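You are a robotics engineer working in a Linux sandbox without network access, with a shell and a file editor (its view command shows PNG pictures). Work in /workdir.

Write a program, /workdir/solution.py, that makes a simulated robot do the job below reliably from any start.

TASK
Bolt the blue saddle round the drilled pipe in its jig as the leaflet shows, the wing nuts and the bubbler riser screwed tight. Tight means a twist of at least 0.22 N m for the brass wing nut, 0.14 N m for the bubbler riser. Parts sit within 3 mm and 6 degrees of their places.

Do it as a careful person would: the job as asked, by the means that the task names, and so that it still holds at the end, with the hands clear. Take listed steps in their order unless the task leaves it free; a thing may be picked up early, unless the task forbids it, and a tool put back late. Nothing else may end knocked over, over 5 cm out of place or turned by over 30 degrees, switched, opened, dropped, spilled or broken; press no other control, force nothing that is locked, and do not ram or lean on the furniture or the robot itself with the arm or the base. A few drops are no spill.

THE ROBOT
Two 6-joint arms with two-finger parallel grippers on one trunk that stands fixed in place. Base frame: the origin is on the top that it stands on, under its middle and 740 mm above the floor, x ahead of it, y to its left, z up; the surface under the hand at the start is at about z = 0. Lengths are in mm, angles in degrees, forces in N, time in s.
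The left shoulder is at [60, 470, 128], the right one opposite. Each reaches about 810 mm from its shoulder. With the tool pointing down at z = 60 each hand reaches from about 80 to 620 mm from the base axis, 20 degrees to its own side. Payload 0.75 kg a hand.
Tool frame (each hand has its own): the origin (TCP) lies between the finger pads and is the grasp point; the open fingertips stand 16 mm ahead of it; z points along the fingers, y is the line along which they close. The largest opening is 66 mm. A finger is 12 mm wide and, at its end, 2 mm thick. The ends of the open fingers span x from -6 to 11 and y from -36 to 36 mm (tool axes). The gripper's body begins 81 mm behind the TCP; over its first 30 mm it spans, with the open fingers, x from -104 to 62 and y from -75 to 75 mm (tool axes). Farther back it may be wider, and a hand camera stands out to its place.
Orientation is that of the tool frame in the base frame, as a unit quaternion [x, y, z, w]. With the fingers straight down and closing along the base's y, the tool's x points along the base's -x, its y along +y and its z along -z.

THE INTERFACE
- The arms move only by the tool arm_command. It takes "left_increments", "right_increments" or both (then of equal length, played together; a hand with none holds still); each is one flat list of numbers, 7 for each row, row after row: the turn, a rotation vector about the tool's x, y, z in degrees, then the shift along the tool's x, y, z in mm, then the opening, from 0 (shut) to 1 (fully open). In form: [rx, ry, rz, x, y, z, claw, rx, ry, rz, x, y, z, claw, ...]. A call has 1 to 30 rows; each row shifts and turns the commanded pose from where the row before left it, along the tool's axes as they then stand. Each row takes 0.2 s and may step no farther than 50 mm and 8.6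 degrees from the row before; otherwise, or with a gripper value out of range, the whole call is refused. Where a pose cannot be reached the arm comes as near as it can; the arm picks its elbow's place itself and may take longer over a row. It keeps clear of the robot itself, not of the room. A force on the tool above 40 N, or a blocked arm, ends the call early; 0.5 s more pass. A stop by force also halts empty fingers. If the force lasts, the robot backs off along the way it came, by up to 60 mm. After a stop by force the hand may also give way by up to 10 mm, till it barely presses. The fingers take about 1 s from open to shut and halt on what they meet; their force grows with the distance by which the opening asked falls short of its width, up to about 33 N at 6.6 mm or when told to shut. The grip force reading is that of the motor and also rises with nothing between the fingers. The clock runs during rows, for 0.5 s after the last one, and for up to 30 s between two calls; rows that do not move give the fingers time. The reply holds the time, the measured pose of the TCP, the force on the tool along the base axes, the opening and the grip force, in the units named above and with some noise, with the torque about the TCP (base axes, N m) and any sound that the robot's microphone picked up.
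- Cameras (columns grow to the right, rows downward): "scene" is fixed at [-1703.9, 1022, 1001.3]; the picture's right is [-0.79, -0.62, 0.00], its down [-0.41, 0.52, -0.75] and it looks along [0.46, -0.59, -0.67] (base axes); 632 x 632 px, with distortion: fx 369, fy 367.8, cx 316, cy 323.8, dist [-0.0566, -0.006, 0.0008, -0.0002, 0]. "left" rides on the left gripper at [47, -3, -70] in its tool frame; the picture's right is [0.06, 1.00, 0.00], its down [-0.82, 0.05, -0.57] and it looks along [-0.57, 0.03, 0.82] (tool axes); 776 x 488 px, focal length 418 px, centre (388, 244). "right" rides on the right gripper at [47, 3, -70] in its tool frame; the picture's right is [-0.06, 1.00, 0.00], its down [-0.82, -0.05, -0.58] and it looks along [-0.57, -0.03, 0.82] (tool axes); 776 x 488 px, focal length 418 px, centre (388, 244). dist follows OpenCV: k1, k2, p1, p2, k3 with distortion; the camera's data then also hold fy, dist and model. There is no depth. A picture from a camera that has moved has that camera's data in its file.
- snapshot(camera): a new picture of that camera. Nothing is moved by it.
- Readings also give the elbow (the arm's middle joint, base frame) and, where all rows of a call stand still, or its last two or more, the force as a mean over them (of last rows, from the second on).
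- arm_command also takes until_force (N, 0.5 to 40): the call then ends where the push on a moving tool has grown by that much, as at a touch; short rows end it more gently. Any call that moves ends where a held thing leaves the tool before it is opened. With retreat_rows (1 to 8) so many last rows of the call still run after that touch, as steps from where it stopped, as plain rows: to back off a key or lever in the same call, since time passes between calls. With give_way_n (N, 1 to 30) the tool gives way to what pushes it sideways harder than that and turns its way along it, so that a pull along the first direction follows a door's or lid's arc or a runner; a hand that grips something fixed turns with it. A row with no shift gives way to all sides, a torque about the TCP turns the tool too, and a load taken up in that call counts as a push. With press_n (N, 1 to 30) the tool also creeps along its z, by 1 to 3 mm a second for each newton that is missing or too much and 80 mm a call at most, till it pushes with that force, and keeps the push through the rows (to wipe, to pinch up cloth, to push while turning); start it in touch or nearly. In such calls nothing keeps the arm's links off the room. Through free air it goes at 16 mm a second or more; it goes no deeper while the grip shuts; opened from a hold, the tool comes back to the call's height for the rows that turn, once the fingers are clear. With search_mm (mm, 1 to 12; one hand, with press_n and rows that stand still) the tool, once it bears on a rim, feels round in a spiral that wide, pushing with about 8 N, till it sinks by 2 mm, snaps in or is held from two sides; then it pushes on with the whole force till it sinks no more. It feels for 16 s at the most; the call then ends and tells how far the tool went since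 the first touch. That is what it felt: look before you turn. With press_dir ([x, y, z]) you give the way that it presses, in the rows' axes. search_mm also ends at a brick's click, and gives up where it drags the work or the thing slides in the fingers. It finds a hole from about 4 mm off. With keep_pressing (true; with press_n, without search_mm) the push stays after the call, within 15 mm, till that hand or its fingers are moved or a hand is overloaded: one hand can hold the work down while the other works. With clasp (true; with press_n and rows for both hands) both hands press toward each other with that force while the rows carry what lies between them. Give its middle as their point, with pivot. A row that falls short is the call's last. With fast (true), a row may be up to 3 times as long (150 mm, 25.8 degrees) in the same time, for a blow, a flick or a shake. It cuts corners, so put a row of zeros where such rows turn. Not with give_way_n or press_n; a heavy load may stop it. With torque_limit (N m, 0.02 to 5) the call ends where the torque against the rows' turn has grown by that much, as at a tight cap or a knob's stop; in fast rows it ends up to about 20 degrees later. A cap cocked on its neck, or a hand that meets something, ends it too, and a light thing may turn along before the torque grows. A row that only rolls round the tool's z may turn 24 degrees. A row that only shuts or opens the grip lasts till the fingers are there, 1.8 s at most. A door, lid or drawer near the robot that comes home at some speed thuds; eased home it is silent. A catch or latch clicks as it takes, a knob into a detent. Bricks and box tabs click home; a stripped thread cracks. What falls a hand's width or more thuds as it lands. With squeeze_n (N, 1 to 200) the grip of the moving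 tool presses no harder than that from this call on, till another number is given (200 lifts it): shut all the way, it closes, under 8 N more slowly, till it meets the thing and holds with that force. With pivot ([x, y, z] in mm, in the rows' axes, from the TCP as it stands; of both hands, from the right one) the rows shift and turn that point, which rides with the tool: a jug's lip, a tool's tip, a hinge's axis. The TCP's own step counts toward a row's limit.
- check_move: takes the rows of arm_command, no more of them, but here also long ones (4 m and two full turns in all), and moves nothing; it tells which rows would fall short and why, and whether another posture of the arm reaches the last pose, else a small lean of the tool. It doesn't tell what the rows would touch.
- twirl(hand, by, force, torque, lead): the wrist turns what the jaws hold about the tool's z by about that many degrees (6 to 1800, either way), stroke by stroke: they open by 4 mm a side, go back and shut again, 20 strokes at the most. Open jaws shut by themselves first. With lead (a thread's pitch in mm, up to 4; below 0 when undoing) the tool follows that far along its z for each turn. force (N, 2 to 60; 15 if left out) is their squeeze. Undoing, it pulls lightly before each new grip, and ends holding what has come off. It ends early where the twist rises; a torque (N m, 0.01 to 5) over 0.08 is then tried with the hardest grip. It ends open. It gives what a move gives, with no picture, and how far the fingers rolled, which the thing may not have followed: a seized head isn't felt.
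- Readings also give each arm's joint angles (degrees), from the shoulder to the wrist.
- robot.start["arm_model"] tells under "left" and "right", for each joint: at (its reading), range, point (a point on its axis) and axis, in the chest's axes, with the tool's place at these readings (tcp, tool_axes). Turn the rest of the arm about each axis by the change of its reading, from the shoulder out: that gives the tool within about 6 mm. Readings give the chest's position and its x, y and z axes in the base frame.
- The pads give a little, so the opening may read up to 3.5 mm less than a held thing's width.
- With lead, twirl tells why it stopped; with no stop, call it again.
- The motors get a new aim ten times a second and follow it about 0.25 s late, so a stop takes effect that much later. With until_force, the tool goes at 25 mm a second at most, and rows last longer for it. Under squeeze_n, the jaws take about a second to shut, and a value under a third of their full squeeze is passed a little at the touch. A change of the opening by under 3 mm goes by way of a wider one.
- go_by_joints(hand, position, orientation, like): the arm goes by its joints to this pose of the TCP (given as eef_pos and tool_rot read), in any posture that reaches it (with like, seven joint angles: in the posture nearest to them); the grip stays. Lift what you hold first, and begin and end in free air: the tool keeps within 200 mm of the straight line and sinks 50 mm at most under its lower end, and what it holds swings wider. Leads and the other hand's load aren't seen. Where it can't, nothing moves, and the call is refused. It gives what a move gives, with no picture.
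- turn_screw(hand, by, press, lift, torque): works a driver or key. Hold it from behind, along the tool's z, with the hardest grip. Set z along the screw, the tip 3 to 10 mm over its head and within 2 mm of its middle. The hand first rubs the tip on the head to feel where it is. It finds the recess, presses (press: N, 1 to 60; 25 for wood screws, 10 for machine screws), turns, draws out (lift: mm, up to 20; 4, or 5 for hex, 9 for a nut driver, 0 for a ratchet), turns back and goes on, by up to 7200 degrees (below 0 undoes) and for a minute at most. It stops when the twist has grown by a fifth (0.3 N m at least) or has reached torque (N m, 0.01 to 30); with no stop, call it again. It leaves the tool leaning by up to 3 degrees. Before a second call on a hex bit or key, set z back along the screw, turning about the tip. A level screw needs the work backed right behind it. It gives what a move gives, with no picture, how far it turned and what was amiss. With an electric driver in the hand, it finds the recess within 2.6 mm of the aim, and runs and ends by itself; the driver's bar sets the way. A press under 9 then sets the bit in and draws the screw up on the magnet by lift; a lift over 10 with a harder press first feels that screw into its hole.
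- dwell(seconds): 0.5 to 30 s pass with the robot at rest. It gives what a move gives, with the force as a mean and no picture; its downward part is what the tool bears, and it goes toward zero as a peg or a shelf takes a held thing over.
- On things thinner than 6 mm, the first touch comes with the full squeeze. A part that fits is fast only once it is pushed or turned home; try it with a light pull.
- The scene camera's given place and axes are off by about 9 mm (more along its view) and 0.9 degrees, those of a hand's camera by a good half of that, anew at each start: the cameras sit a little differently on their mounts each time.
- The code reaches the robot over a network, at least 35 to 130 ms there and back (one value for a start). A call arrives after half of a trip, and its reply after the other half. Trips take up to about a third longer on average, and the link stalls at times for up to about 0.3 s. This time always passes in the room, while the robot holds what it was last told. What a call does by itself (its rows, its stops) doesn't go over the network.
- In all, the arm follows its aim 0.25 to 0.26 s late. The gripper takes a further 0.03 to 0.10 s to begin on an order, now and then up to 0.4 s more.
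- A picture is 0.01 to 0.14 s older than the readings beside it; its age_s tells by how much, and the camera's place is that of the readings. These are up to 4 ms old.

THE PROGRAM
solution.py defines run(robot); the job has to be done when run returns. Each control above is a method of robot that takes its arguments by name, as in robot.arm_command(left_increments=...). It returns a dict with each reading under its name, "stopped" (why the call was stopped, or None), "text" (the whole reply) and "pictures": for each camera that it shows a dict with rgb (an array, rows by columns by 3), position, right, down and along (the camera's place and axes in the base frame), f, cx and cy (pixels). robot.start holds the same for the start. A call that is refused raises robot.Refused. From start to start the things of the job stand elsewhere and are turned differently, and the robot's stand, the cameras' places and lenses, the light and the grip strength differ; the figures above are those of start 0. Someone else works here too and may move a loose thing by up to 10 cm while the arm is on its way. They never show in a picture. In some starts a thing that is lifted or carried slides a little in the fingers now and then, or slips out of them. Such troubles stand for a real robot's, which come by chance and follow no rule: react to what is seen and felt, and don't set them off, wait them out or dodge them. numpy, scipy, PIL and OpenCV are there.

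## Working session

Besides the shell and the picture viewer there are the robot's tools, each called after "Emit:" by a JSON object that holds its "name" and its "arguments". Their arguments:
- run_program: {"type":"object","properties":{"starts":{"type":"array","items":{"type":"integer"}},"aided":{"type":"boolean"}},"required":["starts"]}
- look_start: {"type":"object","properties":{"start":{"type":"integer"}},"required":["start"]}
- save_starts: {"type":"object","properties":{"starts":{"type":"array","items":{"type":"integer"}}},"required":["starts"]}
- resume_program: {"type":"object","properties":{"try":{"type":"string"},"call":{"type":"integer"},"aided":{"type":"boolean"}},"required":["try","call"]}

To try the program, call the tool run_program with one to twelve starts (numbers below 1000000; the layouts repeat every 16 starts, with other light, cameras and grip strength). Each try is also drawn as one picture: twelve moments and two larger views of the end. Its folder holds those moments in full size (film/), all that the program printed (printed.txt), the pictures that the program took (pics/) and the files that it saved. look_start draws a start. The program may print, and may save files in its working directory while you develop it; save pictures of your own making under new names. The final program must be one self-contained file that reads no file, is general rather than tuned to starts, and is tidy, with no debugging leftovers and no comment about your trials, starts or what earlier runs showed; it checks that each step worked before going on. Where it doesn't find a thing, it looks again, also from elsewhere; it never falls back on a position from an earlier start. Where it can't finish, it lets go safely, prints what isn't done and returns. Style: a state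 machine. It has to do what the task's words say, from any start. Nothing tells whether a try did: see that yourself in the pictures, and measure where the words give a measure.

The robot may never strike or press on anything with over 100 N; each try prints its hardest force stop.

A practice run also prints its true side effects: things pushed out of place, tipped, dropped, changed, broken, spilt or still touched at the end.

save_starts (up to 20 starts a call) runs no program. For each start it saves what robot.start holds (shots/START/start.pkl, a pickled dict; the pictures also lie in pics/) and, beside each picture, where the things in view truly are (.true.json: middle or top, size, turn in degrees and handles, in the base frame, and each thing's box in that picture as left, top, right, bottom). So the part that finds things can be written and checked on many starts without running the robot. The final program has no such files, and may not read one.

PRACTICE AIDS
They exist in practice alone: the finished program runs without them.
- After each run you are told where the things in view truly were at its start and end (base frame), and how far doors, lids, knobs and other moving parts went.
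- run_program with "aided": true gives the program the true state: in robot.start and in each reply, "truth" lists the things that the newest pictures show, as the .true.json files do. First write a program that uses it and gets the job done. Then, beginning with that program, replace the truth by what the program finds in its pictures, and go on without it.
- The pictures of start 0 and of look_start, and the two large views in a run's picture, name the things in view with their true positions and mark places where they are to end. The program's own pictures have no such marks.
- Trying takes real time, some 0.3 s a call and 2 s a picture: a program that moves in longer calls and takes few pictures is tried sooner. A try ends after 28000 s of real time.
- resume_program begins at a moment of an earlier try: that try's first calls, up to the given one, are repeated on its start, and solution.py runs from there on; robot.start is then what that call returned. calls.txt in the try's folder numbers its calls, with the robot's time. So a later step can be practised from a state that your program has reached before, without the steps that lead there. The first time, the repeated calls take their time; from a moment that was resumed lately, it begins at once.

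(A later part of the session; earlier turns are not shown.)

```bash
cd /workdir; cat src/e_arm.py; ps aux --sort=-%cpu | head -5; cat dev/t118.py
```

```text
# ---------------------------------------------------------------- the arm

FULL_OPENING, FINGERTIP, PAD_X = 66.0, 16.0, 2.5
DOWN = np.diag([-1.0, 1.0, -1.0, 1.0])


class Trouble(Exception):
    """A step did not work out."""


class Barred(Trouble):
    """There is no free way to a pose; nothing has moved."""


def finger_solids(opening):
    """Both fingers in the tool frame: the tapered blades first, then their knuckles."""
    blades, knuckles = [], []
    for side in (-1, 1):
        rings = []
        for z, back, front, inner, outer in ((-42.0, -22.6, 20.1, 5.9, 27.4), (15.95, -1.2, 8.9, -0.1, 1.3)):
            y0, y1 = sorted(side * (opening / 2 + y) for y in (inner, outer))
            rings.append([(back, y0, z), (front, y0, z), (front, y1, z), (back, y1, z)])
        blades.append(Solid(rings, lines={0: 0.0}))
        knuckles.append(block(-25, 25.5, side * (opening / 2 + 6), side * (opening / 2 + 45), -55, -42, trust=0))
    return blades + knuckles


@cache
def hand_solids(opening):
    """The fingers, their slides, the camera, the gripper's body and the wrist."""
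    return finger_solids(opening) + [
        block(-25, 25.5, -opening / 2 - 45, opening / 2 + 45, -81, -55), block(35, 80, -24, 24, -110, -56),
        block(-35, 62, -75, 75, -130, -81), block(-104, 62, -32, 32, -160, -81), block(-45, 45, -45, 45, -250, -160)]


class Arm:
    """The right arm. Poses given to it and taken from it are true ones: the calibration is applied here.

    The joints stick, so each is commanded past its goal by a lead that depends on the way it moves.
    """

    def __init__(self, robot):
        self.robot = robot
        self.offsets, self.mount, self.base = np.zeros(6), CAMERA_MOUNT, np.eye(4)
        self.skew, self.skew_weight = np.array([0, 0, -0.7, 0, 0, 0]), precision(16, 16, 0.1, 24, 24, 24)
        self.take(robot.start)
        self.command, self.claw = self.read, self.opening
        self.learned = np.zeros((2, 6))

    def take(self, reply):
        self.reply = reply
        self.read = frame(reply["right_eef_pos"], Rotation.from_quat(reply["right_tool_rot"]).as_matrix())
        self.opening = reply["right_opening"]

    @property
    def q(self):
        return joints_for(self.read) + self.offsets

    @property
    def tool(self):
        return self.base @ forward(self.q)

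    def joints(self, tool):
        return joints_for(inv(self.base) @ tool)

    def reading_for(self, camera):
        """The hand's reading that goes with a given place of the camera. The two are a little askew,
        partly along the base's axes and partly along the hand's; each picture tells more of that."""
        return pose(*-self.skew[:3]) @ camera @ inv(CAMERA_MOUNT) @ pose(*-self.skew[3:])

    def look(self):
        """A picture is a little older than its readings, so the arm is given time to come to rest."""
        time.sleep(0.2)
        picture = Picture(self.robot.snapshot(camera="right")["pictures"]["right"], self.opening)
        levers = np.c_[np.eye(3), self.read[:3, :3]]
        self.skew_weight += levers.T @ levers
        self.skew += np.linalg.solve(self.skew_weight, gap(self.reading_for(picture.given), self.read)[:3] @ levers)
        self.read = self.reading_for(picture.given)
        self.register(picture)
        return picture

    def register(self, picture, margin=4):
        """Give the picture its true pose and mark what the fingers cover."""
        picture.q_read = joints_for(self.reading_for(picture.given))
        picture.tool = self.base @ forward(picture.q_read + self.offsets)
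        picture.camera = picture.tool @ self.mount
        picture.view = inv(picture.camera)
        mask = np.zeros(picture.blind.shape, np.uint8)
        for solid in finger_solids(picture.opening):
            corners = picture.project(apply(inv(self.mount), solid.rings.reshape(-1, 3)))
            cv2.fillConvexPoly(mask, cv2.convexHull(np.rint(corners).astype(np.int32)), 1)
        picture.set_blind(cv2.dilate(mask, cv2.getStructuringElement(cv2.MORPH_ELLIPSE, (2 * margin + 1,) * 2)) > 0)

    def lead(self, q, way):
        reach = (306 * np.sin(np.radians(q[1] + 11.3)) + FOREARM * np.sin(np.radians(q[1] + q[2]))) / 100
        rising = np.array([0.2, 0.0, 0.2, 0.05, 0.05, 0.2]) + self.learned[1]
        falling = np.array([-0.2, min(-0.4, 0.6 - 0.45 * reach), -0.65, -0.05, -0.05, -0.2]) + self.learned[0]
        return np.where(way > 0, rising, falling)

    def path(self, start, goal, step, swing):
        """Evenly spaced poses up to goal; the roll goes the way that stays within the wrist's range."""
        tip = swing_to(start[:3, 2], goal[:3, 2])
        roll = yaw_of((turn(tip) @ start[:3, :3]).T @ goal[:3, :3])
        wrist = joints_for(goal)[5] - joints_for(start)[5]
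        roll = wrist + wrap(roll - wrist)
        shift = goal[:3, 3] - start[:3, 3]
        count = max(1, int(np.ceil(max(norm(shift) / step, np.hypot(norm(tip), roll) / swing))))
        return [frame(start[:3, 3] + k * shift, turn(k * tip) @ start[:3, :3] @ turn([0, 0, k * roll]))
                for k in np.arange(1, count + 1) / count]

    def arc(self, start, goal, step, swing):
        """Poses up to goal with all joints turning evenly."""
        a, b = self.joints(start), self.joints(goal)
        count = 1 + int(max(1.2 * norm(goal[:3, 3] - start[:3, 3]) / step, norm((b - a) * [1, 1, 1, 1, 1, 0.4]) / swing))
        return [self.base @ forward(a + k * (b - a)) for k in np.arange(1, count + 1) / count]

    def strain(self, tool):
        """How awkward a pose is for the arm; infinite if it cannot be held."""
        q = self.joints(tool)
        span = norm(tool[:3, 3] - HAND * tool[:3, 2] - SHOULDER)
        if span > 600 or q[4] < 12 or (q < JOINT_LOW + 4).any() or (q > JOINT_HIGH - 4).any():
            return np.inf
        return (max(span - 550, 0) / 25) ** 2 + (max(q[2] - 148, 0) / 5) ** 2 + (q[5] / 170) ** 4

    def allows(self, tool, opening):
        """Whether the robot would take the empty hand to a pose; near its own body it may not.
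        It judges by the fingers as they stand, so they are first set to the opening in question."""
        inward = SHOULDER[:2] - tool[:2, 3]
        if norm(inward) > 270 and norm(tool[:2, 3]) > 220 and self.joints(tool)[2] < 148:
            return True
        if abs(self.opening - opening) > 3:
            self.send([], opening, hold=1)
        way = [*self.arc(self.tool, pose(z=100) @ tool, 150, 25), pose(*3 * unit(inward)) @ tool]
        commands = [self.command] + [forward(self.joints(t) - self.offsets) for t in way]
        steps = [six(inv(a) @ b) for a, b in zip(commands, commands[1:])]
        try:
            reply = self.robot.check_move(right_increments=[float(v) for step in steps for v in (*step[3:], *step[:3], 1)])
        except self.robot.Refused:
            return True
        return f" {len(steps)} (row" not in reply["text"]

    def send(self, commands, claw=None, hold=0, **options):
        """Play commanded poses, given as they would be read. Tells whether the arm got through them.
        The robot stops where a thing leaves the fingers; if they are not meant to hold it, the move is taken up again."""
        self.claw = self.claw if claw is None else claw
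        grip = float(np.clip(self.claw / FULL_OPENING, 0, 1))
        longer = 3 if options.get("fast") else 1
        rows, aims = [], [self.command]
        for command in commands:
            step = six(inv(aims[-1]) @ command)
            pieces = int(max(norm(step[:3]) / 49.0, norm(step[3:]) / 8.4) / longer) + 1
            for k in range(pieces, 0, -1):
                step = six(inv(aims[-1]) @ command) / k
                step = np.r_[step[:3].round(1), step[3:].round(2)]
                rows.append([*step[3:], *step[:3], grip])
                aims.append(aims[-1] @ pose(*step))
        rows += [[0.0] * 6 + [grip]] * hold
        for first in range(0, len(rows), 30):
            self.take(self.robot.arm_command(
                right_increments=[float(v) for row in rows[first:first + 30] for v in row], **options))
            self.command = aims[:first + 31][-1]
            if self.reply["stopped"] or "out of reach" in self.reply["text"]:
                self.command = self.read
                parted = re.search(r"row (\d+).*left the tool", str(self.reply["stopped"]))
                return bool(parted and grip) and self.send(aims[first + int(parted[1]):], None, hold, **options)
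        return True

    def follow(self, poses, claw=None, hold=0, learn=True, slack=0.12, **options):
        """Go through true poses, leading each joint by its friction."""
        at, aim = self.q, joints_for(self.command) + self.offsets
        way, turned_at, commands = np.zeros(6), at, []
        for target in poses:
            q = self.joints(target)
            moving = np.abs(q - at) > slack
            turned_at = np.where(moving & (np.sign(q - at) != way), at, turned_at)
            way, at = np.where(moving, np.sign(q - at), way), np.where(moving, q, at)
            aim = np.where(moving, q + self.lead(q, way), aim)
            commands.append(forward(np.clip(aim - self.offsets, JOINT_LOW + 0.5, JOINT_HIGH - 0.5)))
        done = self.send(commands, claw, hold, **options)
        if done and learn:
            for j in np.flatnonzero(np.abs(at - turned_at) > 0.6):
                miss = np.clip(at[j] - self.q[j], -0.6, 0.6)
                self.learned[:, j] += miss * np.where([way[j] < 0, way[j] > 0], 0.5, 0.15)
            self.learned = np.clip(self.learned, -1.2, 1.2)
        return done

    def move(self, *goals, step=40.0, swing=7.5, **how):
        poses, start = [], self.tool
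        for goal in goals:
            poses += self.path(start, goal, step, swing)
            start = goal
        return self.follow(poses, **how)

    def levers(self, point):
        """Where a point of the tool is, and how it goes for each degree of the three big joints."""
        q = self.q
        return slopes(lambda big: apply(self.base @ forward(np.r_[big, q[3:]]), point), q[:3])

    def resting(self, q):
        """The command under which joints that stand at q are not about to slip."""
        return q + (self.lead(q, 1) + self.lead(q, -1)) / 2

    def idle(self):
        """The present command, with the three big joints at rest."""
        return np.r_[self.resting(self.q)[:3], (joints_for(self.command) + self.offsets)[3:]]

    def swivel(self, point, target, wrists):
        """Commands that turn the wrist and lean it so that a point of the tool stays over a target.
        The big joints are left at rest: they give way to a push, but they do not jump."""
        q, commands = self.q, []
        for wrist in wrists:
            at, levers = slopes(lambda lean: apply(self.base @ forward(np.r_[q[:3], lean, wrist]), point)[:2], q[3:5])
            lean = np.clip(np.linalg.lstsq(levers, target[:2] - at, 0.2)[0], -2.5, 2.5)
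            commands.append(forward(self.resting(np.r_[q[:3], q[3:5] + lean, wrist]) - self.offsets))
        return commands

    def creep(self, change, rows=2, **options):
        """Turn some joints by a little, while the others stay stuck where they are."""
        q, way = self.q, np.sign(change)
        aim = joints_for(self.command) + self.offsets
        edge = q + self.lead(q, way) - 0.08 * way
        aim = np.where(way, way * np.maximum(way * aim, way * edge) + change, self.idle())
        step = gap(forward(aim - self.offsets), self.command)
        return self.send([nudged(self.command, step * np.sqrt(k / rows)) for k in range(1, rows + 1)], **options)

    def line_up(self, point, target, above, within, height=0.8, tries=16):
        """Creep until a point of the tool stands above a target, such that the shoulder alone can take it there.
        The joints slip by fits, so the longer it takes, the less exact it has to be."""
        for ease in 1 + 1.5 * (np.arange(tries) / tries) ** 2:
            at, levers = self.levers(point)
            shear = np.eye(3)
            shear[:2, 2] = -levers[:2, 1] / levers[2, 1]
            miss, levers = shear @ (target - at) + [0, 0, above], shear @ levers
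            if norm(miss[:2]) < ease * within and abs(miss[2]) < ease * height:
                return True
            change = np.zeros(6)
            change[[0, 2]] = np.linalg.solve(levers[:2, ::2], miss[:2])
            change[[0, 2]] *= np.abs(change[[0, 2]]) * norm(levers[:2, ::2].T) > 0.65 * within
            rise = miss[2] - levers[2] @ change[:3]
            change[1] = rise / levers[2, 1] * (abs(rise) > 0.7 * height)
            if not self.creep(np.sign(change) * np.clip(0.8 * np.abs(change), 0.05, 1.0)):
                break
        return False

    def sink(self, depth, point, **options):
        """Lower a point of the tool by turning the shoulder alone."""
        return self.creep(np.eye(6)[1] * (0.08 - depth / self.levers(point)[1][2, 1]), 2 + int(abs(depth) / 2), **options)

    def resync(self, command=None):
        """Give the command outright, since the robot may have changed it. For free air only."""
        self.command = forward(self.idle() - self.offsets) if command is None else command
        try:
            self.take(self.robot.go_by_joints(
                hand="right", position=self.command[:3, 3].tolist(), like=self.reply["right_joint angles"],
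                orientation=Rotation.from_matrix(self.command[:3, :3]).as_quat().tolist()))
        except self.robot.Refused:
            print('  refused resync')  #dbg
            self.command = self.read if command is None else command
USER       PID %CPU %MEM    VSZ   RSS TTY      STAT START   TIME COMMAND
root        48  1.6  0.0      0     0 ?        S    Dec21  15:30 [kswapd0]
root     12582  0.6  0.0      0     0 ?        I<   05:45   1:00 [kworker/1:2H-kblockd]
from lib import *
import lib,builtins,sys
S=pickle.load(open('/workdir/runs/033_start68/states.pkl','rb'))
k=[k for k,v in S.items() if 'bolt' in v[0]][-2]
J=job_at('033_start68',k);H=J.hand;A=H.arm
A.allows=lambda *a:True
space=Space([H.things[0],H.things[1],H.jig])
kind=globals()[sys.argv[1]]
step=[s for s in J.steps if s.kind is kind][0]
pr=builtins.print
ups=[]
for f in kind.fallen:
    if not any(angle_between(f[2,:3],u[2,:3])<3 for u in ups): ups.append(f)
for f in ups:
  pr(kind.name,'lean',round(lean_of(f)))
  if lean_of(f)>175: continue
  for R in (280,350,420):
    spot=radial(-5,R,0)[:3,3];out=[]
    for yaw in range(0,181,45):
        a=np.degrees(np.arctan2(f[1,2],f[0,2]))
        th=Thing(kind.mesh,pose(*spot,rz=-5+yaw-a)@f,kind)
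        res={}
        def quiet(*a,**k): res['c']=a[2];res['g']=a[3]
        builtins.print=quiet
        g=choose_grip(A,space,th,th.grips(),lambda g:choose_rest(A,space,kind,spot,g,g.hold)[1],[])
        builtins.print=pr
        out.append(f"{yaw}:{res['c']:.0f}"+(f"(z{g.point[2]:.0f} d{g.depth} t{g.angles[1]:.0f} r{g.angles[2]:.0f})" if g else ''))
    pr('  R',R,' '.join(out),flush=True)
```

```bash
cd /workdir; cat dev/g.sh; for r in runs/036_start* runs/035_start* runs/034_start*; do n=$(basename $r); echo "== $n $(grep -c 'gate 10.8' $r/out.txt 2>/dev/null)"; done
```

```text
#!/bin/bash
# g.sh RUN REGEX : matching lines of a log, compactly
grep -E "$2" /workdir/runs/$1/out.txt | sed 's/np.float64//g; s/np.int64//g; s/array//g; s/  */ /g' | cut -c1-${W:-170}
== 036_start1024 1
== 036_start1026 15
== 036_start1027 1
== 036_start1029 5
== 036_start1031 1
== 036_start1036 1
== 036_start1038 1
== 036_start1039 0
== 035_start1008 0
== 035_start1010 0
== 035_start1011 0
== 035_start1012 1
== 035_start1013 0
== 035_start1015 0
== 035_start1020 0
== 035_start1021 3
== 035_start1022 0
== 035_start1023 0
== 034_start16 0
== 034_start47 1
== 034_start65 1
== 034_start70 1
== 034_start72 1
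== 034_start73 2
== 034_start74 1
== 034_start75 1
```

```bash
cd /workdir; for r in runs/036_start* runs/034_start*; do n=$(basename $r); echo "== $n"; grep -E 'seated saddle outlet' $r/out.txt | cut -c1-220; done
```

```text
== 036_start1024
  seated saddle outlet 0.85 0.85 [-0.03 -1.09 -0.05  0.    0.5   0.34] [-0.04 -1.09 49.25  0.4   0.39 90.24] [([300.0, -191.0, 72.0], 90.0, 0, [49.0, 94.0])]
  seated saddle outlet 0.78 0.78 [-0.22  0.04 -0.    0.02  1.01 -0.17] [-0.25 -1.05 49.25  1.21  1.15 90.07] [([300.0, -191.0, 72.0], 90.0, 1, [48.0, 95.0])]
  seated saddle outlet 0.59 0.59 [-0.59  0.93 -0.01  1.12 -1.11  0.14] [-0.83 -0.11 49.24  1.2  -0.6  90.23] [([298.0, -191.0, 72.0], 90.0, 3, [47.0, 96.0])]
  seated saddle outlet 0.75 0.75 [ 1.64  0.07  0.25 -1.2  -3.28  0.15] [ 0.81 -0.06 49.5  -2.34 -2.19 90.39] [([299.0, -191.0, 72.0], 90.0, 2, [48.0, 96.0])]
  seated saddle outlet 0.69 0.79 [-0.4  -0.25 -0.33 -0.06  2.74 -0.12] [ 0.41 -0.3  49.17 -0.21 -0.01 90.29] [([300.0, -191.0, 72.0], 90.0, 0, [50.0, 94.0])]
  seated saddle outlet 0.8 0.8 [-0.37  0.05 -1.   -0.16 -0.26 -0.17] [ 0.04 -0.24 48.17 -0.53 -0.08 90.12] [([300.0, -190.0, 72.0], 90.0, 1, [49.0, 94.0])]
== 036_start1026
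  seated saddle outlet 0.63 0.63 [-0.81 -1.36 -0.18 -0.21  0.89  0.35] [-0.83 -1.34 49.12  0.54  0.86 90.08] [([299.0, -191.0, 72.0], 90.0, 1, [49.0, 94.0])]
  seated saddle outlet 0.56 0.56 [-0.08  2.81 -0.47  1.95 -0.12 -0.74] [-0.87  1.46 48.65  1.95 -0.79 89.36] [([301.0, -189.0, 72.0], 90.0, 4, [46.0, 97.0])]
  seated saddle outlet 0.67 0.67 [ 1.35 -0.42  0.28 -1.66 -4.46  0.38] [ 0.47  1.03 48.93 -2.87 -2.92 89.77] [([299.0, -189.0, 72.0], 90.0, 4, [46.0, 97.0])]
  seated saddle outlet 0.6 0.6 [ 0.11 -0.57 -0.2   0.11  0.14 -0.26] [ 0.57  0.45 48.73 -2.68 -2.89 89.51] [([299.0, -190.0, 72.0], 90.0, 4, [46.0, 97.0])]
  seated saddle outlet 0.33 0.33 [ 0.11  0.26 -0.4   1.21  2.22  0.77] [ 0.69  0.71 48.33  0.05 -2.16 90.26] [([301.0, -189.0, 72.0], 90.0, 0, [49.0, 94.0])]
  seated saddle outlet 0.51 0.51 [-1.37  0.21 -0.04  0.43  0.75  0.86] [-0.79  0.69 48.7  -1.73 -2.68 90.36] [([301.0, -190.0, 72.0], 90.0, 0, [50.0, 94.0])]
  seated saddle outlet 0.5 0.5 [ 0.63  0.1  -0.19  0.46  0.47  0.09] [-0.17  0.78 48.51 -1.   -2.69 90.44] [([301.0, -189.0, 72.0], 90.0, 1, [49.0, 94.0])]
== 036_start1027
  seated saddle outlet 0.66 0.66 [-0.85 -1.25 -0.37 -0.18  0.28 -0.06] [ -0.88  -1.23  48.93  -0.36   0.09 -89.83] [([299.0, -191.0, 72.0], -90.0, 0, [50.0, 94.0])]
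  seated saddle outlet 0.56 0.56 [ 0.33  0.08 -0.64  0.29 -0.76 -0.04] [ -0.55  -1.15  48.29   0.45  -0.3  -89.87] [([301.0, -191.0, 72.0], -90.0, 4, [46.0, 97.0])]
  seated saddle outlet 0.67 0.67 [-0.63  0.34  0.22 -0.1  -1.15  0.11] [ -1.17  -0.79  48.51   1.25  -1.3  -89.76] [([298.0, -191.0, 72.0], -90.0, 2, [48.0, 95.0])]
  seated saddle outlet 0.63 0.63 [ 0.49 -0.12  0.35  0.24 -1.68  0.08] [ -0.68  -0.92  48.85   2.73  -2.46 -89.66] [([298.0, -191.0, 72.0], -90.0, 3, [47.0, 97.0])]
  seated saddle outlet 0.3 0.3 [ 0.12  0.49 -0.18  1.75  1.41  0.59] [ -0.55  -0.44  48.68   3.07   0.03 -89.13] [([301.0, -191.0, 72.0], -90.0, 3, [47.0, 96.0])]
  seated saddle outlet 0.6 0.6 [ 0.47  0.53 -0.26 -0.05  3.91 -0.47] [ -0.2   -0.41  48.6   -0.31   0.64 -90.16] [([300.0, -190.0, 72.0], -90.0, 1, [49.0, 94.0])]
== 036_start1029
  seated saddle outlet 0.8 0.8 [ 0.5  -1.2  -0.18  0.03  0.42  0.06] [ 0.51 -1.19 49.12  0.35  0.31 90.25] [([300.0, -191.0, 72.0], 90.0, 0, [49.0, 94.0])]
  seated saddle outlet 0.72 0.72 [ 0.14  0.3  -0.24  0.37 -0.24  0.06] [ 0.65 -0.89 48.88  0.46 -0.17 90.31] [([302.0, -191.0, 72.0], 90.0, 4, [46.0, 97.0])]
  seated saddle outlet 0.61 0.61 [ 0.22  0.3  -0.04  0.72 -0.57 -0.12] [ 0.87 -0.59 48.85  0.58 -1.17 90.19] [([299.0, -191.0, 72.0], 90.0, 4, [46.0, 97.0])]
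  seated saddle outlet 0.81 0.81 [-1.06  0.35  0.12 -1.13 -3.5  -0.46] [-0.19 -0.25 48.96 -3.05 -3.06 89.74] [([298.0, -190.0, 72.0], 90.0, 4, [46.0, 97.0])]
  seated saddle outlet 0.37 0.37 [ 0.42 -0.47 -0.72  1.25  1.11  0.8 ] [ 0.23 -0.72 48.24 -1.18 -3.18 90.51] [([301.0, -191.0, 72.0], 90.0, 1, [49.0, 95.0])]
  seated saddle outlet 0.53 0.53 [-0.05  0.23  0.56  1.4   1.04  0.29] [-0.24 -0.02 49.52 -1.12 -3.34 90.  ] [([300.0, -190.0, 72.0], 90.0, 1, [50.0, 94.0])]
== 036_start1031
  seated saddle outlet 0.8 0.8 [-0.39 -0.15 -0.08  0.03  0.49 -0.09] [-0.39 -0.14 49.22  0.42  0.35 89.89] [([250.0, -240.0, 72.0], -90.0, 0, [49.0, 94.0])]
  seated saddle outlet 0.69 0.69 [ 0.15 -0.03  0.1  -0.16  0.54 -0.18] [-0.25 -0.18 49.32  0.72  0.89 89.71] [([250.0, -241.0, 72.0], -90.0, 1, [49.0, 95.0])]
  seated saddle outlet 0.66 0.66 [ 0.43 -0.65 -0.19 -0.12 -4.75  0.51] [ 0.17 -0.83 49.13 -3.16 -2.68 90.18] [([248.0, -241.0, 72.0], -90.0, 4, [46.0, 97.0])]
  seated saddle outlet 0.78 0.78 [ 0.46  0.16 -0.31  0.03  2.5  -0.15] [ 0.64 -0.68 48.82 -1.14 -0.78 90.07] [([250.0, -241.0, 72.0], -90.0, 1, [49.0, 95.0])]
  seated saddle outlet 0.7 0.77 [-0.06  0.27  0.77  0.03  0.33  0.06] [ 0.59 -0.41 49.59 -0.85 -0.55 90.13] [([250.0, -241.0, 72.0], -90.0, 1, [49.0, 95.0])]
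  seated saddle outlet 0.74 0.74 [-0.34 -0.06 -0.71 -0.06  1.56 -0.17] [ 0.25 -0.46 48.88  0.36  0.7  89.97] [([251.0, -240.0, 72.0], -90.0, 0, [50.0, 94.0])]
== 036_start1036
  seated saddle outlet 0.71 0.71 [ 1.35  1.   -0.42 -0.06  0.77  0.21] [ 1.34  1.02 48.88  0.54  0.66 89.97] [([251.0, -239.0, 72.0], 90.0, 1, [49.0, 94.0])]
  seated saddle outlet 0.65 0.65 [-1.2  -0.59  0.18  0.05  0.11 -0.4 ] [ 0.15  0.41 49.06  0.66  0.71 89.56] [([251.0, -240.0, 72.0], 90.0, 1, [49.0, 94.0])]
  seated saddle outlet 0.43 0.43 [ 1.87 -0.01  1.57  0.51 -2.71  0.47] [ 2.02  0.43 50.64 -1.02 -1.85 90.03] [([249.0, -239.0, 72.0], 90.0, 4, [46.0, 97.0])]
  seated saddle outlet 0.61 0.61 [ 1.3   0.17 -0.08 -0.06 -5.96  0.53] [ 1.45  0.6  48.98 -3.98 -4.01 90.03] [([249.0, -239.0, 72.0], 90.0, 4, [46.0, 97.0])]
  seated saddle outlet 0.67 0.67 [-0.99 -0.63 -0.    0.    5.64  0.1 ] [ 0.47 -0.04 48.98  0.39  0.47 90.2 ] [([250.0, -240.0, 72.0], 90.0, 0, [49.0, 94.0])]
  seated saddle outlet 0.7 0.7 [-0.52  0.25 -0.78  0.04  0.57 -0.15] [-0.06  0.19 48.2   0.86  0.9  90.05] [([251.0, -240.0, 72.0], 90.0, 1, [49.0, 94.0])]
== 036_start1038
  seated saddle outlet 0.81 0.81 [ 1.13  1.23 -0.21 -0.26  0.72  0.45] [ 1.15  1.21 49.09  0.37  0.76 89.9 ] [([301.0, -189.0, 72.0], 90.0, 1, [49.0, 94.0])]
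  seated saddle outlet 0.86 0.86 [-0.94 -0.6   0.07  0.18  1.43 -0.25] [ 0.2   0.62 49.17  1.65  1.72 89.65] [([301.0, -189.0, 72.0], 90.0, 2, [48.0, 96.0])]
  seated saddle outlet 0.73 0.73 [-0.46 -0.37  0.01  0.04 -2.98 -0.06] [-0.27  0.26 49.18 -0.69 -0.61 89.6 ] [([299.0, -190.0, 72.0], 90.0, 1, [49.0, 95.0])]
  seated saddle outlet 0.73 0.73 [-0.45  0.07 -0.65  0.05  0.24  0.1 ] [-0.72  0.33 48.53 -0.46 -0.46 89.7 ] [([300.0, -190.0, 72.0], 90.0, 1, [49.0, 95.0])]
  seated saddle outlet 0.64 0.75 [ 0.6   0.12  0.5   0.07 -0.08  0.16] [-0.12  0.44 49.03 -0.46 -0.58 89.86] [([300.0, -190.0, 72.0], 90.0, 1, [49.0, 95.0])]
  seated saddle outlet 0.76 0.79 [-0.34  0.25  0.1  -0.34  1.12  0.14] [-0.45  0.69 49.13  0.17  0.56 90.  ] [([300.0, -190.0, 72.0], 90.0, 0, [50.0, 94.0])]
== 036_start1039
== 034_start16
  seated saddle outlet 0.61 0.61 [-0.87 -0.17 -0.89 -0.73 -0.16 -0.14] [-0.87 -0.16 48.41 -0.7   0.46 89.72] [([298.0, -190.0, 72.0], 90.0, 2, [48.0, 96.0])]
  seated saddle outlet 0.83 0.83 [ 0.01 -0.28  0.7   0.66  4.2   0.05] [-0.86 -0.44 49.11  3.14  3.2  89.76] [([301.0, -190.0, 72.0], 90.0, 4, [46.0, 97.0])]
  seated saddle outlet 0.45 0.45 [-0.01 -0.39  2.45 -0.04 -4.37  0.09] [-0.88 -0.83 51.56 -0.36 -0.16 89.88] [([297.0, -190.0, 72.0], 90.0, 4, [46.0, 97.0])]
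  seated saddle outlet 0.68 0.68 [ 1.07  0.87 -1.83  0.38 -2.25 -0.32] [ 0.19  0.02 49.73 -1.85 -2.21 89.54] [([299.0, -190.0, 72.0], 90.0, 2, [48.0, 96.0])]
  seated saddle outlet 0.79 0.79 [-0.32 -0.06 -0.58 -0.27  0.71  0.39] [-0.13 -0.03 49.15 -1.49 -1.45 89.95] [([299.0, -190.0, 72.0], 90.0, 2, [48.0, 95.0])]
== 034_start47
  seated saddle outlet 0.75 0.75 [-1.14  0.21  0.15 -0.33 -0.13 -0.01] [-1.14  0.23 49.45 -0.36  0.16 89.8 ] [([299.0, -189.0, 72.0], 90.0, 0, [50.0, 94.0])]
  seated saddle outlet 0.56 0.56 [-0.29 -0.19 -0.75 -2.29 -0.09 -0.27] [-1.43  0.04 48.7  -2.2   1.91 89.52] [([300.0, -190.0, 72.0], 90.0, 2, [48.0, 96.0])]
  seated saddle outlet 0.43 0.43 [ 0.64 -0.4   1.61 -0.79 -0.51  0.43] [-0.79 -0.37 50.31 -3.24  2.13 89.93] [([299.0, -190.0, 72.0], 90.0, 1, [49.0, 95.0])]
  seated saddle outlet 0.71 0.71 [ 0.91  0.47  0.15  2.54 -3.53  0.4 ] [-0.52  0.5  48.85 -3.04 -2.86 89.81] [([298.0, -189.0, 72.0], 90.0, 4, [46.0, 97.0])]
  seated saddle outlet 0.63 0.77 [ 0.6  -0.17  0.26 -0.04  2.05  0.34] [ 0.09  0.32 49.11 -1.43 -1.24 90.18] [([299.0, -190.0, 72.0], 90.0, 2, [48.0, 95.0])]
  seated saddle outlet 0.7 0.76 [-0.78 -1.33 -0.44 -0.42  1.53 -0.54] [-0.72 -1.   48.67 -0.54  0.28 89.65] [([299.0, -190.0, 72.0], 90.0, 1, [49.0, 95.0])]
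== 034_start65
  seated saddle outlet 0.64 0.64 [-1.06 -0.21 -0.3  -0.26  0.65 -0.04] [-1.07 -0.2  49.    0.32  0.71 90.05] [([299.0, -190.0, 72.0], -90.0, 0, [49.0, 94.0])]
  seated saddle outlet 0.71 0.71 [0.06 0.08 0.01 0.17 2.21 0.02] [-1.01 -0.12 49.01  2.21  2.3  90.06] [([300.0, -190.0, 72.0], -90.0, 3, [47.0, 96.0])]
  seated saddle outlet 0.61 0.61 [-0.06  0.07 -1.58 -1.65  0.28  0.24] [-1.06 -0.04 47.43  1.14  3.83 90.24] [([299.0, -190.0, 72.0], -90.0, 1, [49.0, 94.0])]
  seated saddle outlet 0.64 0.64 [ 1.21  0.18  1.41  1.63 -5.8   0.12] [ 0.15  0.13 48.84 -2.21 -1.98 90.33] [([299.0, -190.0, 72.0], -90.0, 2, [48.0, 95.0])]
  seated saddle outlet 0.79 0.79 [-0.53  0.18  0.08  0.14  2.28 -0.03] [-0.38  0.31 48.92 -0.29 -0.32 90.32] [([300.0, -190.0, 72.0], -90.0, 0, [49.0, 94.0])]
  seated saddle outlet 0.68 0.68 [-0.06 -0.12 -0.57 -0.18  1.39  0.14] [-0.44  0.19 48.34  0.68  0.91 90.46] [([300.0, -190.0, 72.0], -89.0, 1, [49.0, 94.0])]
== 034_start70
  seated saddle outlet 0.7 0.7 [-1.23  0.95 -0.23 -0.07  0.19 -0.56] [-1.26  0.92 49.07  0.09  0.21 89.79] [([299.0, -189.0, 72.0], -90.0, 0, [50.0, 94.0])]
  seated saddle outlet 0.59 0.59 [ 0.13 -0.77  0.72 -0.46  3.22  0.04] [-1.11  0.15 49.78  2.18  3.16 89.8 ] [([301.0, -190.0, 72.0], -90.0, 4, [46.0, 97.0])]
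  seated saddle outlet 0.58 0.58 [ 0.26 -0.34 -0.69 -0.73 -0.88  0.37] [-0.85 -0.18 49.1   0.91  3.01 90.16] [([299.0, -190.0, 72.0], -90.0, 0, [50.0, 94.0])]
  seated saddle outlet 0.63 0.63 [ 0.71  0.34 -0.3   1.2  -3.82 -0.79] [-0.14  0.17 48.79 -1.03 -0.99 89.37] [([299.0, -190.0, 72.0], -90.0, 1, [48.0, 95.0])]
  seated saddle outlet 0.59 0.67 [ 0.43 -0.18  0.21  0.26  3.43  0.15] [ 0.3   0.   49.01  1.79  1.59 89.51] [([301.0, -190.0, 72.0], -90.0, 2, [48.0, 96.0])]
  seated saddle outlet 0.62 0.69 [-0.67 -0.22 -0.15  0.04 -2.48 -0.19] [-0.37 -0.23 48.85 -0.06 -0.45 89.33] [([300.0, -191.0, 72.0], -90.0, 1, [49.0, 94.0])]
== 034_start72
  seated saddle outlet 0.7 0.7 [-0.91 -1.2  -0.07 -0.15  0.35  0.3 ] [-0.91 -1.2  49.23  0.16  0.4  89.88] [([299.0, -191.0, 72.0], 90.0, 0, [50.0, 94.0])]
  seated saddle outlet 0.62 0.62 [0.   0.08 0.11 0.12 0.4  0.05] [-0.9  -1.12 49.34  0.56  0.61 89.93] [([299.0, -191.0, 72.0], 90.0, 1, [49.0, 94.0])]
  seated saddle outlet 0.74 0.74 [-0.23  0.11 -0.53  0.36 -0.41 -0.11] [-1.13 -1.01 48.8   0.52  0.01 89.83] [([299.0, -191.0, 72.0], 90.0, 0, [50.0, 94.0])]
  seated saddle outlet 0.61 0.61 [ 1.83  0.64  0.09 -0.24 -1.25  0.17] [ 0.69 -0.37 48.89 -0.64 -0.78 90.  ] [([300.0, -190.0, 72.0], 90.0, 0, [49.0, 94.0])]
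  seated saddle outlet 0.67 0.67 [-0.7   0.15  0.11  0.05  0.78 -0.24] [-0.01 -0.22 49.    0.01 -0.21 89.76] [([300.0, -190.0, 72.0], 90.0, 0, [50.0, 94.0])]
  seated saddle outlet 0.61 0.61 [-0.06  0.28 -0.38  0.06  0.79 -0.49] [-0.07  0.07 48.62  0.67  0.36 89.27] [([300.0, -190.0, 72.0], 90.0, 1, [49.0, 94.0])]
== 034_start73
  seated saddle outlet 0.8 0.8 [-1.   -0.79 -0.01 -0.14  0.27 -0.42] [-1.   -0.8  49.29  0.1   0.32 90.15] [([299.0, -191.0, 72.0], 90.0, 0, [49.0, 94.0])]
  seated saddle outlet 0.8 0.8 [ 0.17 -0.31  0.22  0.03  1.04 -0.22] [-0.83 -1.11 49.51  0.94  1.11 89.93] [([300.0, -191.0, 72.0], 90.0, 1, [49.0, 95.0])]
  seated saddle outlet 0.8 0.8 [-0.06  0.47 -0.28  0.08 -0.52  0.05] [-0.89 -0.63 49.23  0.6   0.64 89.98] [([299.0, -191.0, 72.0], 90.0, 0, [50.0, 94.0])]
  seated saddle outlet 0.74 0.74 [ 0.03  0.66 -0.21  0.08 -4.68 -0.13] [-0.86  0.03 49.02 -3.   -3.1  89.81] [([298.0, -190.0, 72.0], 90.0, 4, [46.0, 97.0])]
  seated saddle outlet 0.26 0.28 [ 0.31 -0.64  0.15 -0.2   0.88  1.31] [-0.55 -0.62 49.17 -2.45 -2.29 91.13] [([301.0, -191.0, 72.0], 90.0, 2, [48.0, 95.0])]
  seated saddle outlet 0.57 0.57 [ 1.03 -0.26  0.26 -0.05 -0.29 -0.05] [ 0.17 -0.23 49.28 -3.27 -3.29 89.76] [([300.0, -190.0, 72.0], 90.0, 1, [50.0, 95.0])]
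== 034_start74
  seated saddle outlet 0.8 0.8 [ 0.75  0.63 -0.56 -0.02  0.96 -0.  ] [ 0.76  0.62 48.74  0.75  0.75 90.04] [([301.0, -289.0, 72.0], 90.0, 1, [49.0, 95.0])]
  seated saddle outlet 0.7 0.7 [ 0.05  0.2  -0.1  -0.03 -0.02  0.13] [ 0.81  0.82 48.64  0.71  0.77 90.17] [([301.0, -289.0, 72.0], 90.0, 1, [49.0, 95.0])]
  seated saddle outlet 0.78 0.78 [-0.6  -0.24  0.56  0.13 -1.24  0.15] [ 0.21  0.58 49.2  -0.18 -0.3  90.32] [([300.0, -290.0, 72.0], 90.0, 0, [49.0, 94.0])]
  seated saddle outlet 0.69 0.69 [ 0.92 -0.21  0.16  0.06 -2.39  0.05] [ 1.13  0.36 49.36 -2.05 -2.19 90.35] [([300.0, -290.0, 72.0], 90.0, 2, [48.0, 96.0])]
  seated saddle outlet 0.62 0.65 [-0.41 -0.27 -0.44 -0.16  4.06 -0.37] [ 0.72  0.09 48.92  1.07  1.08 89.99] [([301.0, -290.0, 72.0], 90.0, 1, [48.0, 95.0])]
  seated saddle outlet 0.73 0.73 [-0.52  0.58 -0.05 -0.06 -0.33 -0.19] [ 0.21  0.68 48.87  0.76  0.87 89.8 ] [([301.0, -290.0, 72.0], 90.0, 1, [49.0, 94.0])]
== 034_start75
  seated saddle outlet 0.61 0.61 [ 0.84 -1.29 -0.23 -0.17  1.3  -0.11] [  0.84  -1.29  49.07  -1.15   0.89 -90.  ] [([301.0, -191.0, 72.0], 90.0, 1, [49.0, 95.0])]
  seated saddle outlet 0.61 0.61 [-0.02  0.12 -0.34  0.19  2.13 -0.08] [  0.82  -1.16  48.73  -2.67   2.71 -90.05] [([302.0, -191.0, 72.0], 90.0, 3, [47.0, 97.0])]
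  seated saddle outlet 0.68 0.68 [-0.38  0.25  0.18  0.03  0.3   0.23] [  0.44  -0.91  48.91  -2.89   2.96 -89.82] [([302.0, -191.0, 72.0], 90.0, 4, [46.0, 97.0])]
  seated saddle outlet 0.61 0.61 [ 0.39  1.12 -0.11 -0.09 -7.81  0.24] [  0.83   0.21  48.79   3.15  -3.25 -89.57] [([299.0, -190.0, 72.0], 90.0, 3, [47.0, 96.0])]
  seated saddle outlet 0.34 0.34 [-1.33 -0.71 -1.11  1.19  1.62  0.45] [ -0.51  -0.49  47.68   2.84  -1.04 -89.18] [([301.0, -190.0, 72.0], 90.0, 1, [48.0, 95.0])]
  seated saddle outlet 0.58 0.58 [-0.81 -0.61  0.07  0.4   4.39 -0.49] [  0.01  -0.4   48.86   0.02   0.51 -90.12] [([300.0, -191.0, 72.0], 90.0, 0, [50.0, 94.0])]
```

```bash
cd /workdir; cat dev/lib.py; cat dev/t72.py; cat /tmp/t118_G.txt
```

```text
import glob,sys,os
sys.path.insert(0,'/workdir/dev')
for _f in sorted(glob.glob('/workdir/src/[a-y]_*.py')): exec(compile(open(_f).read(),_f,'exec'))
from data import *
from sheet import sheet
np.set_printoptions(suppress=True,linewidth=170,precision=2)
def pic(v):
    d=dict(v['cam']);d['rgb']=cv2.imread(v['file'])[...,::-1]
    return Picture(d,v.get('opening',66))
def _develop(self,data,opening):
    p=Picture(data,opening);self.register(p);return p
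Arm.develop=_develop
Arm.camera_as_read=staticmethod(camT)
def draw(p,items,scale=2,box=None,pad=15,gain=1.0,spacing=3):
    """items: (mesh,t)"""
    im=cv2.resize(np.clip(p.rgb[...,::-1]*float(gain),0,255).astype(np.uint8),None,fx=scale,fy=scale,interpolation=cv2.INTER_CUBIC);allp=[]
    for k,(m,t) in enumerate(items):
        o=Outline(p,m,t,[it for j,it in enumerate(items) if j!=k],spacing)
        if not len(o.points): continue
        px,_=o.place(t)
        if k==0: allp.append(px)
        for u in (px+.5)*scale-.5: cv2.circle(im,(int(round(u[0]*8)),int(round(u[1]*8))),6,[(0,0,255),(255,0,255),(0,255,255),(255,255,0)][k%4],-1,cv2.LINE_AA,3)
    if box=='auto' and allp:
        a=np.concatenate(allp);box=[*np.maximum(a.min(0)-pad,0),*(a.max(0)+pad)]
    if box is not None and box!='auto':
        b=[max(0,int(x*scale)) for x in box];im=im[b[1]:b[3],b[0]:b[2]]
    return im
def shape_ba(build,P,free,pics,ts,reaches=(3,2,1.5,1,1,1),pose_info=None,others=None,sig=1.0,spacing=3):
    """ts: poses of the object in each camera; each is refined freely (with a weak prior)."""
    P=dict(P);ts=list(ts);n=len(free);P0=dict(P);t0=list(ts)
    for reach in reaches:
        M=build(P);dM=[(build({**P,k:P[k]+.01}).points-M.points)/.01 for k in free]
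        H=np.eye(n)/sig**2;g=np.array([P0[k]-P[k] for k in free])/sig**2;blocks=[];rms=[]
        for j,(p,t) in enumerate(zip(pics,ts)):
            o=Outline(p,M,t,others[j] if others else (),spacing)
            if len(o.points)<5: blocks.append(None);continue
            px,nr=o.place(t);off,cl=p.edges_near(px,nr,reach)
            f=lambda pts,tt:(p.project(apply(tt,pts))*nr).sum(1)
            b,Jp=slopes(lambda x:f(o.points,nudged(t,x)),np.zeros(6))
            e=M.ends[o.edges]
            Js=np.stack([(f(o.points+.01*(d[e[:,0]]*(1-o.share)+d[e[:,1]]*o.share),t)-b)/.01 for d in dM],1)
            w=o.weights*cl/(1+(off/(.55*reach))**2);rms.append(np.sqrt((w*off**2).sum()/w.sum()))
            I=np.eye(6)*.01 if pose_info is None else pose_info
            A=Jp.T@(Jp*w[:,None])+I;B=Jp.T@(Js*w[:,None]);c=Jp.T@(w*off)+I@gap(t0[j],t)
            H+=Js.T@(Js*w[:,None])-B.T@np.linalg.solve(A,B);g+=Js.T@(w*off)-B.T@np.linalg.solve(A,c);blocks.append((A,B,c))
        d=np.linalg.solve(H,g)
        for k,x in zip(free,d): P[k]+=x
        ts=[t if b is None else nudged(t,np.linalg.solve(b[0],b[2]-b[1]@d)) for t,b in zip(ts,blocks)]
    print('rms',round(np.mean(rms),3),{k:round(float(P[k]),2) for k in P})
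    return P,ts
def dark_blind(p):
    p.blind=cv2.dilate(cv2.morphologyEx((p.smooth.max(2)-p.smooth.min(2)<12).astype(np.uint8)*(p.smooth.max(2)<75),cv2.MORPH_OPEN,np.ones((15,15))),np.ones((9,9)))>0
    return p
def offline(run,x=None):
    """registered pictures of a run, the calibration and all truth seen"""
    V,L=load(run)
    if x is None: x=pickle.load(open(run+'/cal.pkl','rb'))
    A=Arm.__new__(Arm);A.offsets,A.mount,A.base=Calibration.chain(x);C=Calibration(A);C.x=x
    P=[A.develop(dict(v['cam'],rgb=cv2.imread(v['file'])[...,::-1]),v['opening']) for v in V if v['side']=='right']
    T={}
    for n,k,r in L:
        for o in r.get('truth') or []: T.setdefault((o['name'],*np.round(o['centre'][:2],-1)),o)
    return A,C,P,list(T.values())
import io
class _Log: pass
class _U(pickle.Unpickler):
    def persistent_load(s,k): return globals().get('Trouble' if k[1]=='Gone' else k[1])
    def find_class(s,m,n): return globals()[n] if n in globals() and not m.startswith(('numpy','builtins')) else super().find_class(m,n)
def truth(n): return ''
def checkpoint(*a): pass
def job_at(run,call=None):
    """the checkpointed Job of a run (the last one by default)"""
    exec(compile(open('/workdir/src/z_job.py').read(),'z_job','exec'),globals())
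    S=pickle.load(open(f'/workdir/runs/{run}/states.pkl','rb'))
    J=_U(io.BytesIO(S[call or max(S)][1])).load();A=J.hand.arm
    if not hasattr(A,'skew'):
        A.skew=np.zeros(6);A.skew_weight=np.eye(6)*1e9;C=J.hand.calibration
        C.sightings=[(forward(q)@CAMERA_MOUNT,a,b) for q,a,b in C.sightings]
    return J
def shots(run,J,ids):
    V,L=load('/workdir/runs/'+run);out=[]
    for i in ids:
        v=V[i];p=J.hand.arm.develop(dict(v['cam'],rgb=cv2.imread(v['file'])[...,::-1]),v['opening']);p.truth=v['truth'] or [];p.index=i;out.append(p)
    return out
def crop(p,point,mm,items=(),size=350,gain=1.0,spacing=4,label=''):
    c=apply(p.view,point);u=p.project(c);r=mm*p.f/max(c[2],10)
    im=draw(p,[(t.mesh,p.view@t.pose) for t in items],4,gain=gain,spacing=spacing)
    M=np.array([[size/8/r,0,-(u[0]-r)*size/2/r],[0,size/8/r,-(u[1]-r)*size/2/r]])
    im=cv2.warpAffine(im,M,(size,size),flags=cv2.INTER_AREA);cv2.putText(im,f'{getattr(p,"index","")} {label}',(3,14),0,.5,(0,255,255),1);return im
def recal(run,J):
    """replace the job's calibration by a replay of the survey's with the present code"""
    V,L=load('/workdir/runs/'+run);A=J.hand.arm
    A.offsets,A.mount,A.base=Calibration.chain(np.zeros(17));C=J.hand.calibration=Calibration(A)
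    dev=lambda v:A.develop(dict(v['cam'],rgb=cv2.imread(v['file'])[...,::-1]),v['opening'])
    P=[dev(v) for v in V[:13]]
    next((i for i in (0,9,12,1) if C.spot_jig(P[i],np.array([300,-200.]))),None)
    for p in P: A.register(p);C.see_jig(p)
    for v in V[13:20]: C.see_jig(dev(v))
    J.hand.move_jig()
from lib import *
import lib,sys
run=sys.argv[1];ids=eval(sys.argv[2]);mm=float(sys.argv[3]) if len(sys.argv)>3 else 35
J=job_at(run);F=pickle.load(open(f'/workdir/runs/{run}/fits.pkl','rb'));P={p.index:p for p in shots(run,J,ids)}
K={k.name:k for k in globals().values() if isinstance(k,Kind)}
ims=[]
for i in ids:
    fs=[(n,t,m) for n,vs,m,_ in F for j,t,_ in vs if j==i and (len(sys.argv)<5 or sys.argv[4] in n)]
    if not fs: ims.append(cv2.resize(P[i].rgb[...,::-1],(400,400)));continue
    n,t,m=max(fs,key=lambda f:f[2]);T=Thing(K[n].mesh,P[i].camera@t,K[n])
    ims.append(crop(P[i],T.middle,mm,[T],400,label=f'{n} {m:.2f}',spacing=2))
sheet(ims,3,1)
grommet lean 113
  R 280 0:26(z18 d0.5 t-78 r0) 45:25(z18 d4.5 t84 r0) 90:25(z18 d4.5 t84 r0) 135:24(z18 d4.5 t84 r0) 180:25(z18 d4.5 t90 r0)
  R 350 0:26(z18 d0.5 t-78 r0) 45:25(z18 d4.5 t84 r0) 90:25(z18 d4.5 t84 r0) 135:24(z18 d4.5 t84 r0) 180:24(z18 d4.5 t90 r0)
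  R 420 0:26(z10 d5.5 t-84 r0) 45:25(z18 d4.5 t84 r0) 90:25(z18 d4.5 t84 r0) 135:24(z18 d4.5 t84 r0) 180:24(z18 d4.5 t84 r0)
grommet lean 57
  R 280 0:4(z18 d4.5 t-24 r0) 45:4(z18 d4.5 t-24 r0) 90:4(z18 d4.5 t-24 r0) 135:4(z18 d4.5 t-24 r0) 180:5(z18 d4.5 t36 r0)
```

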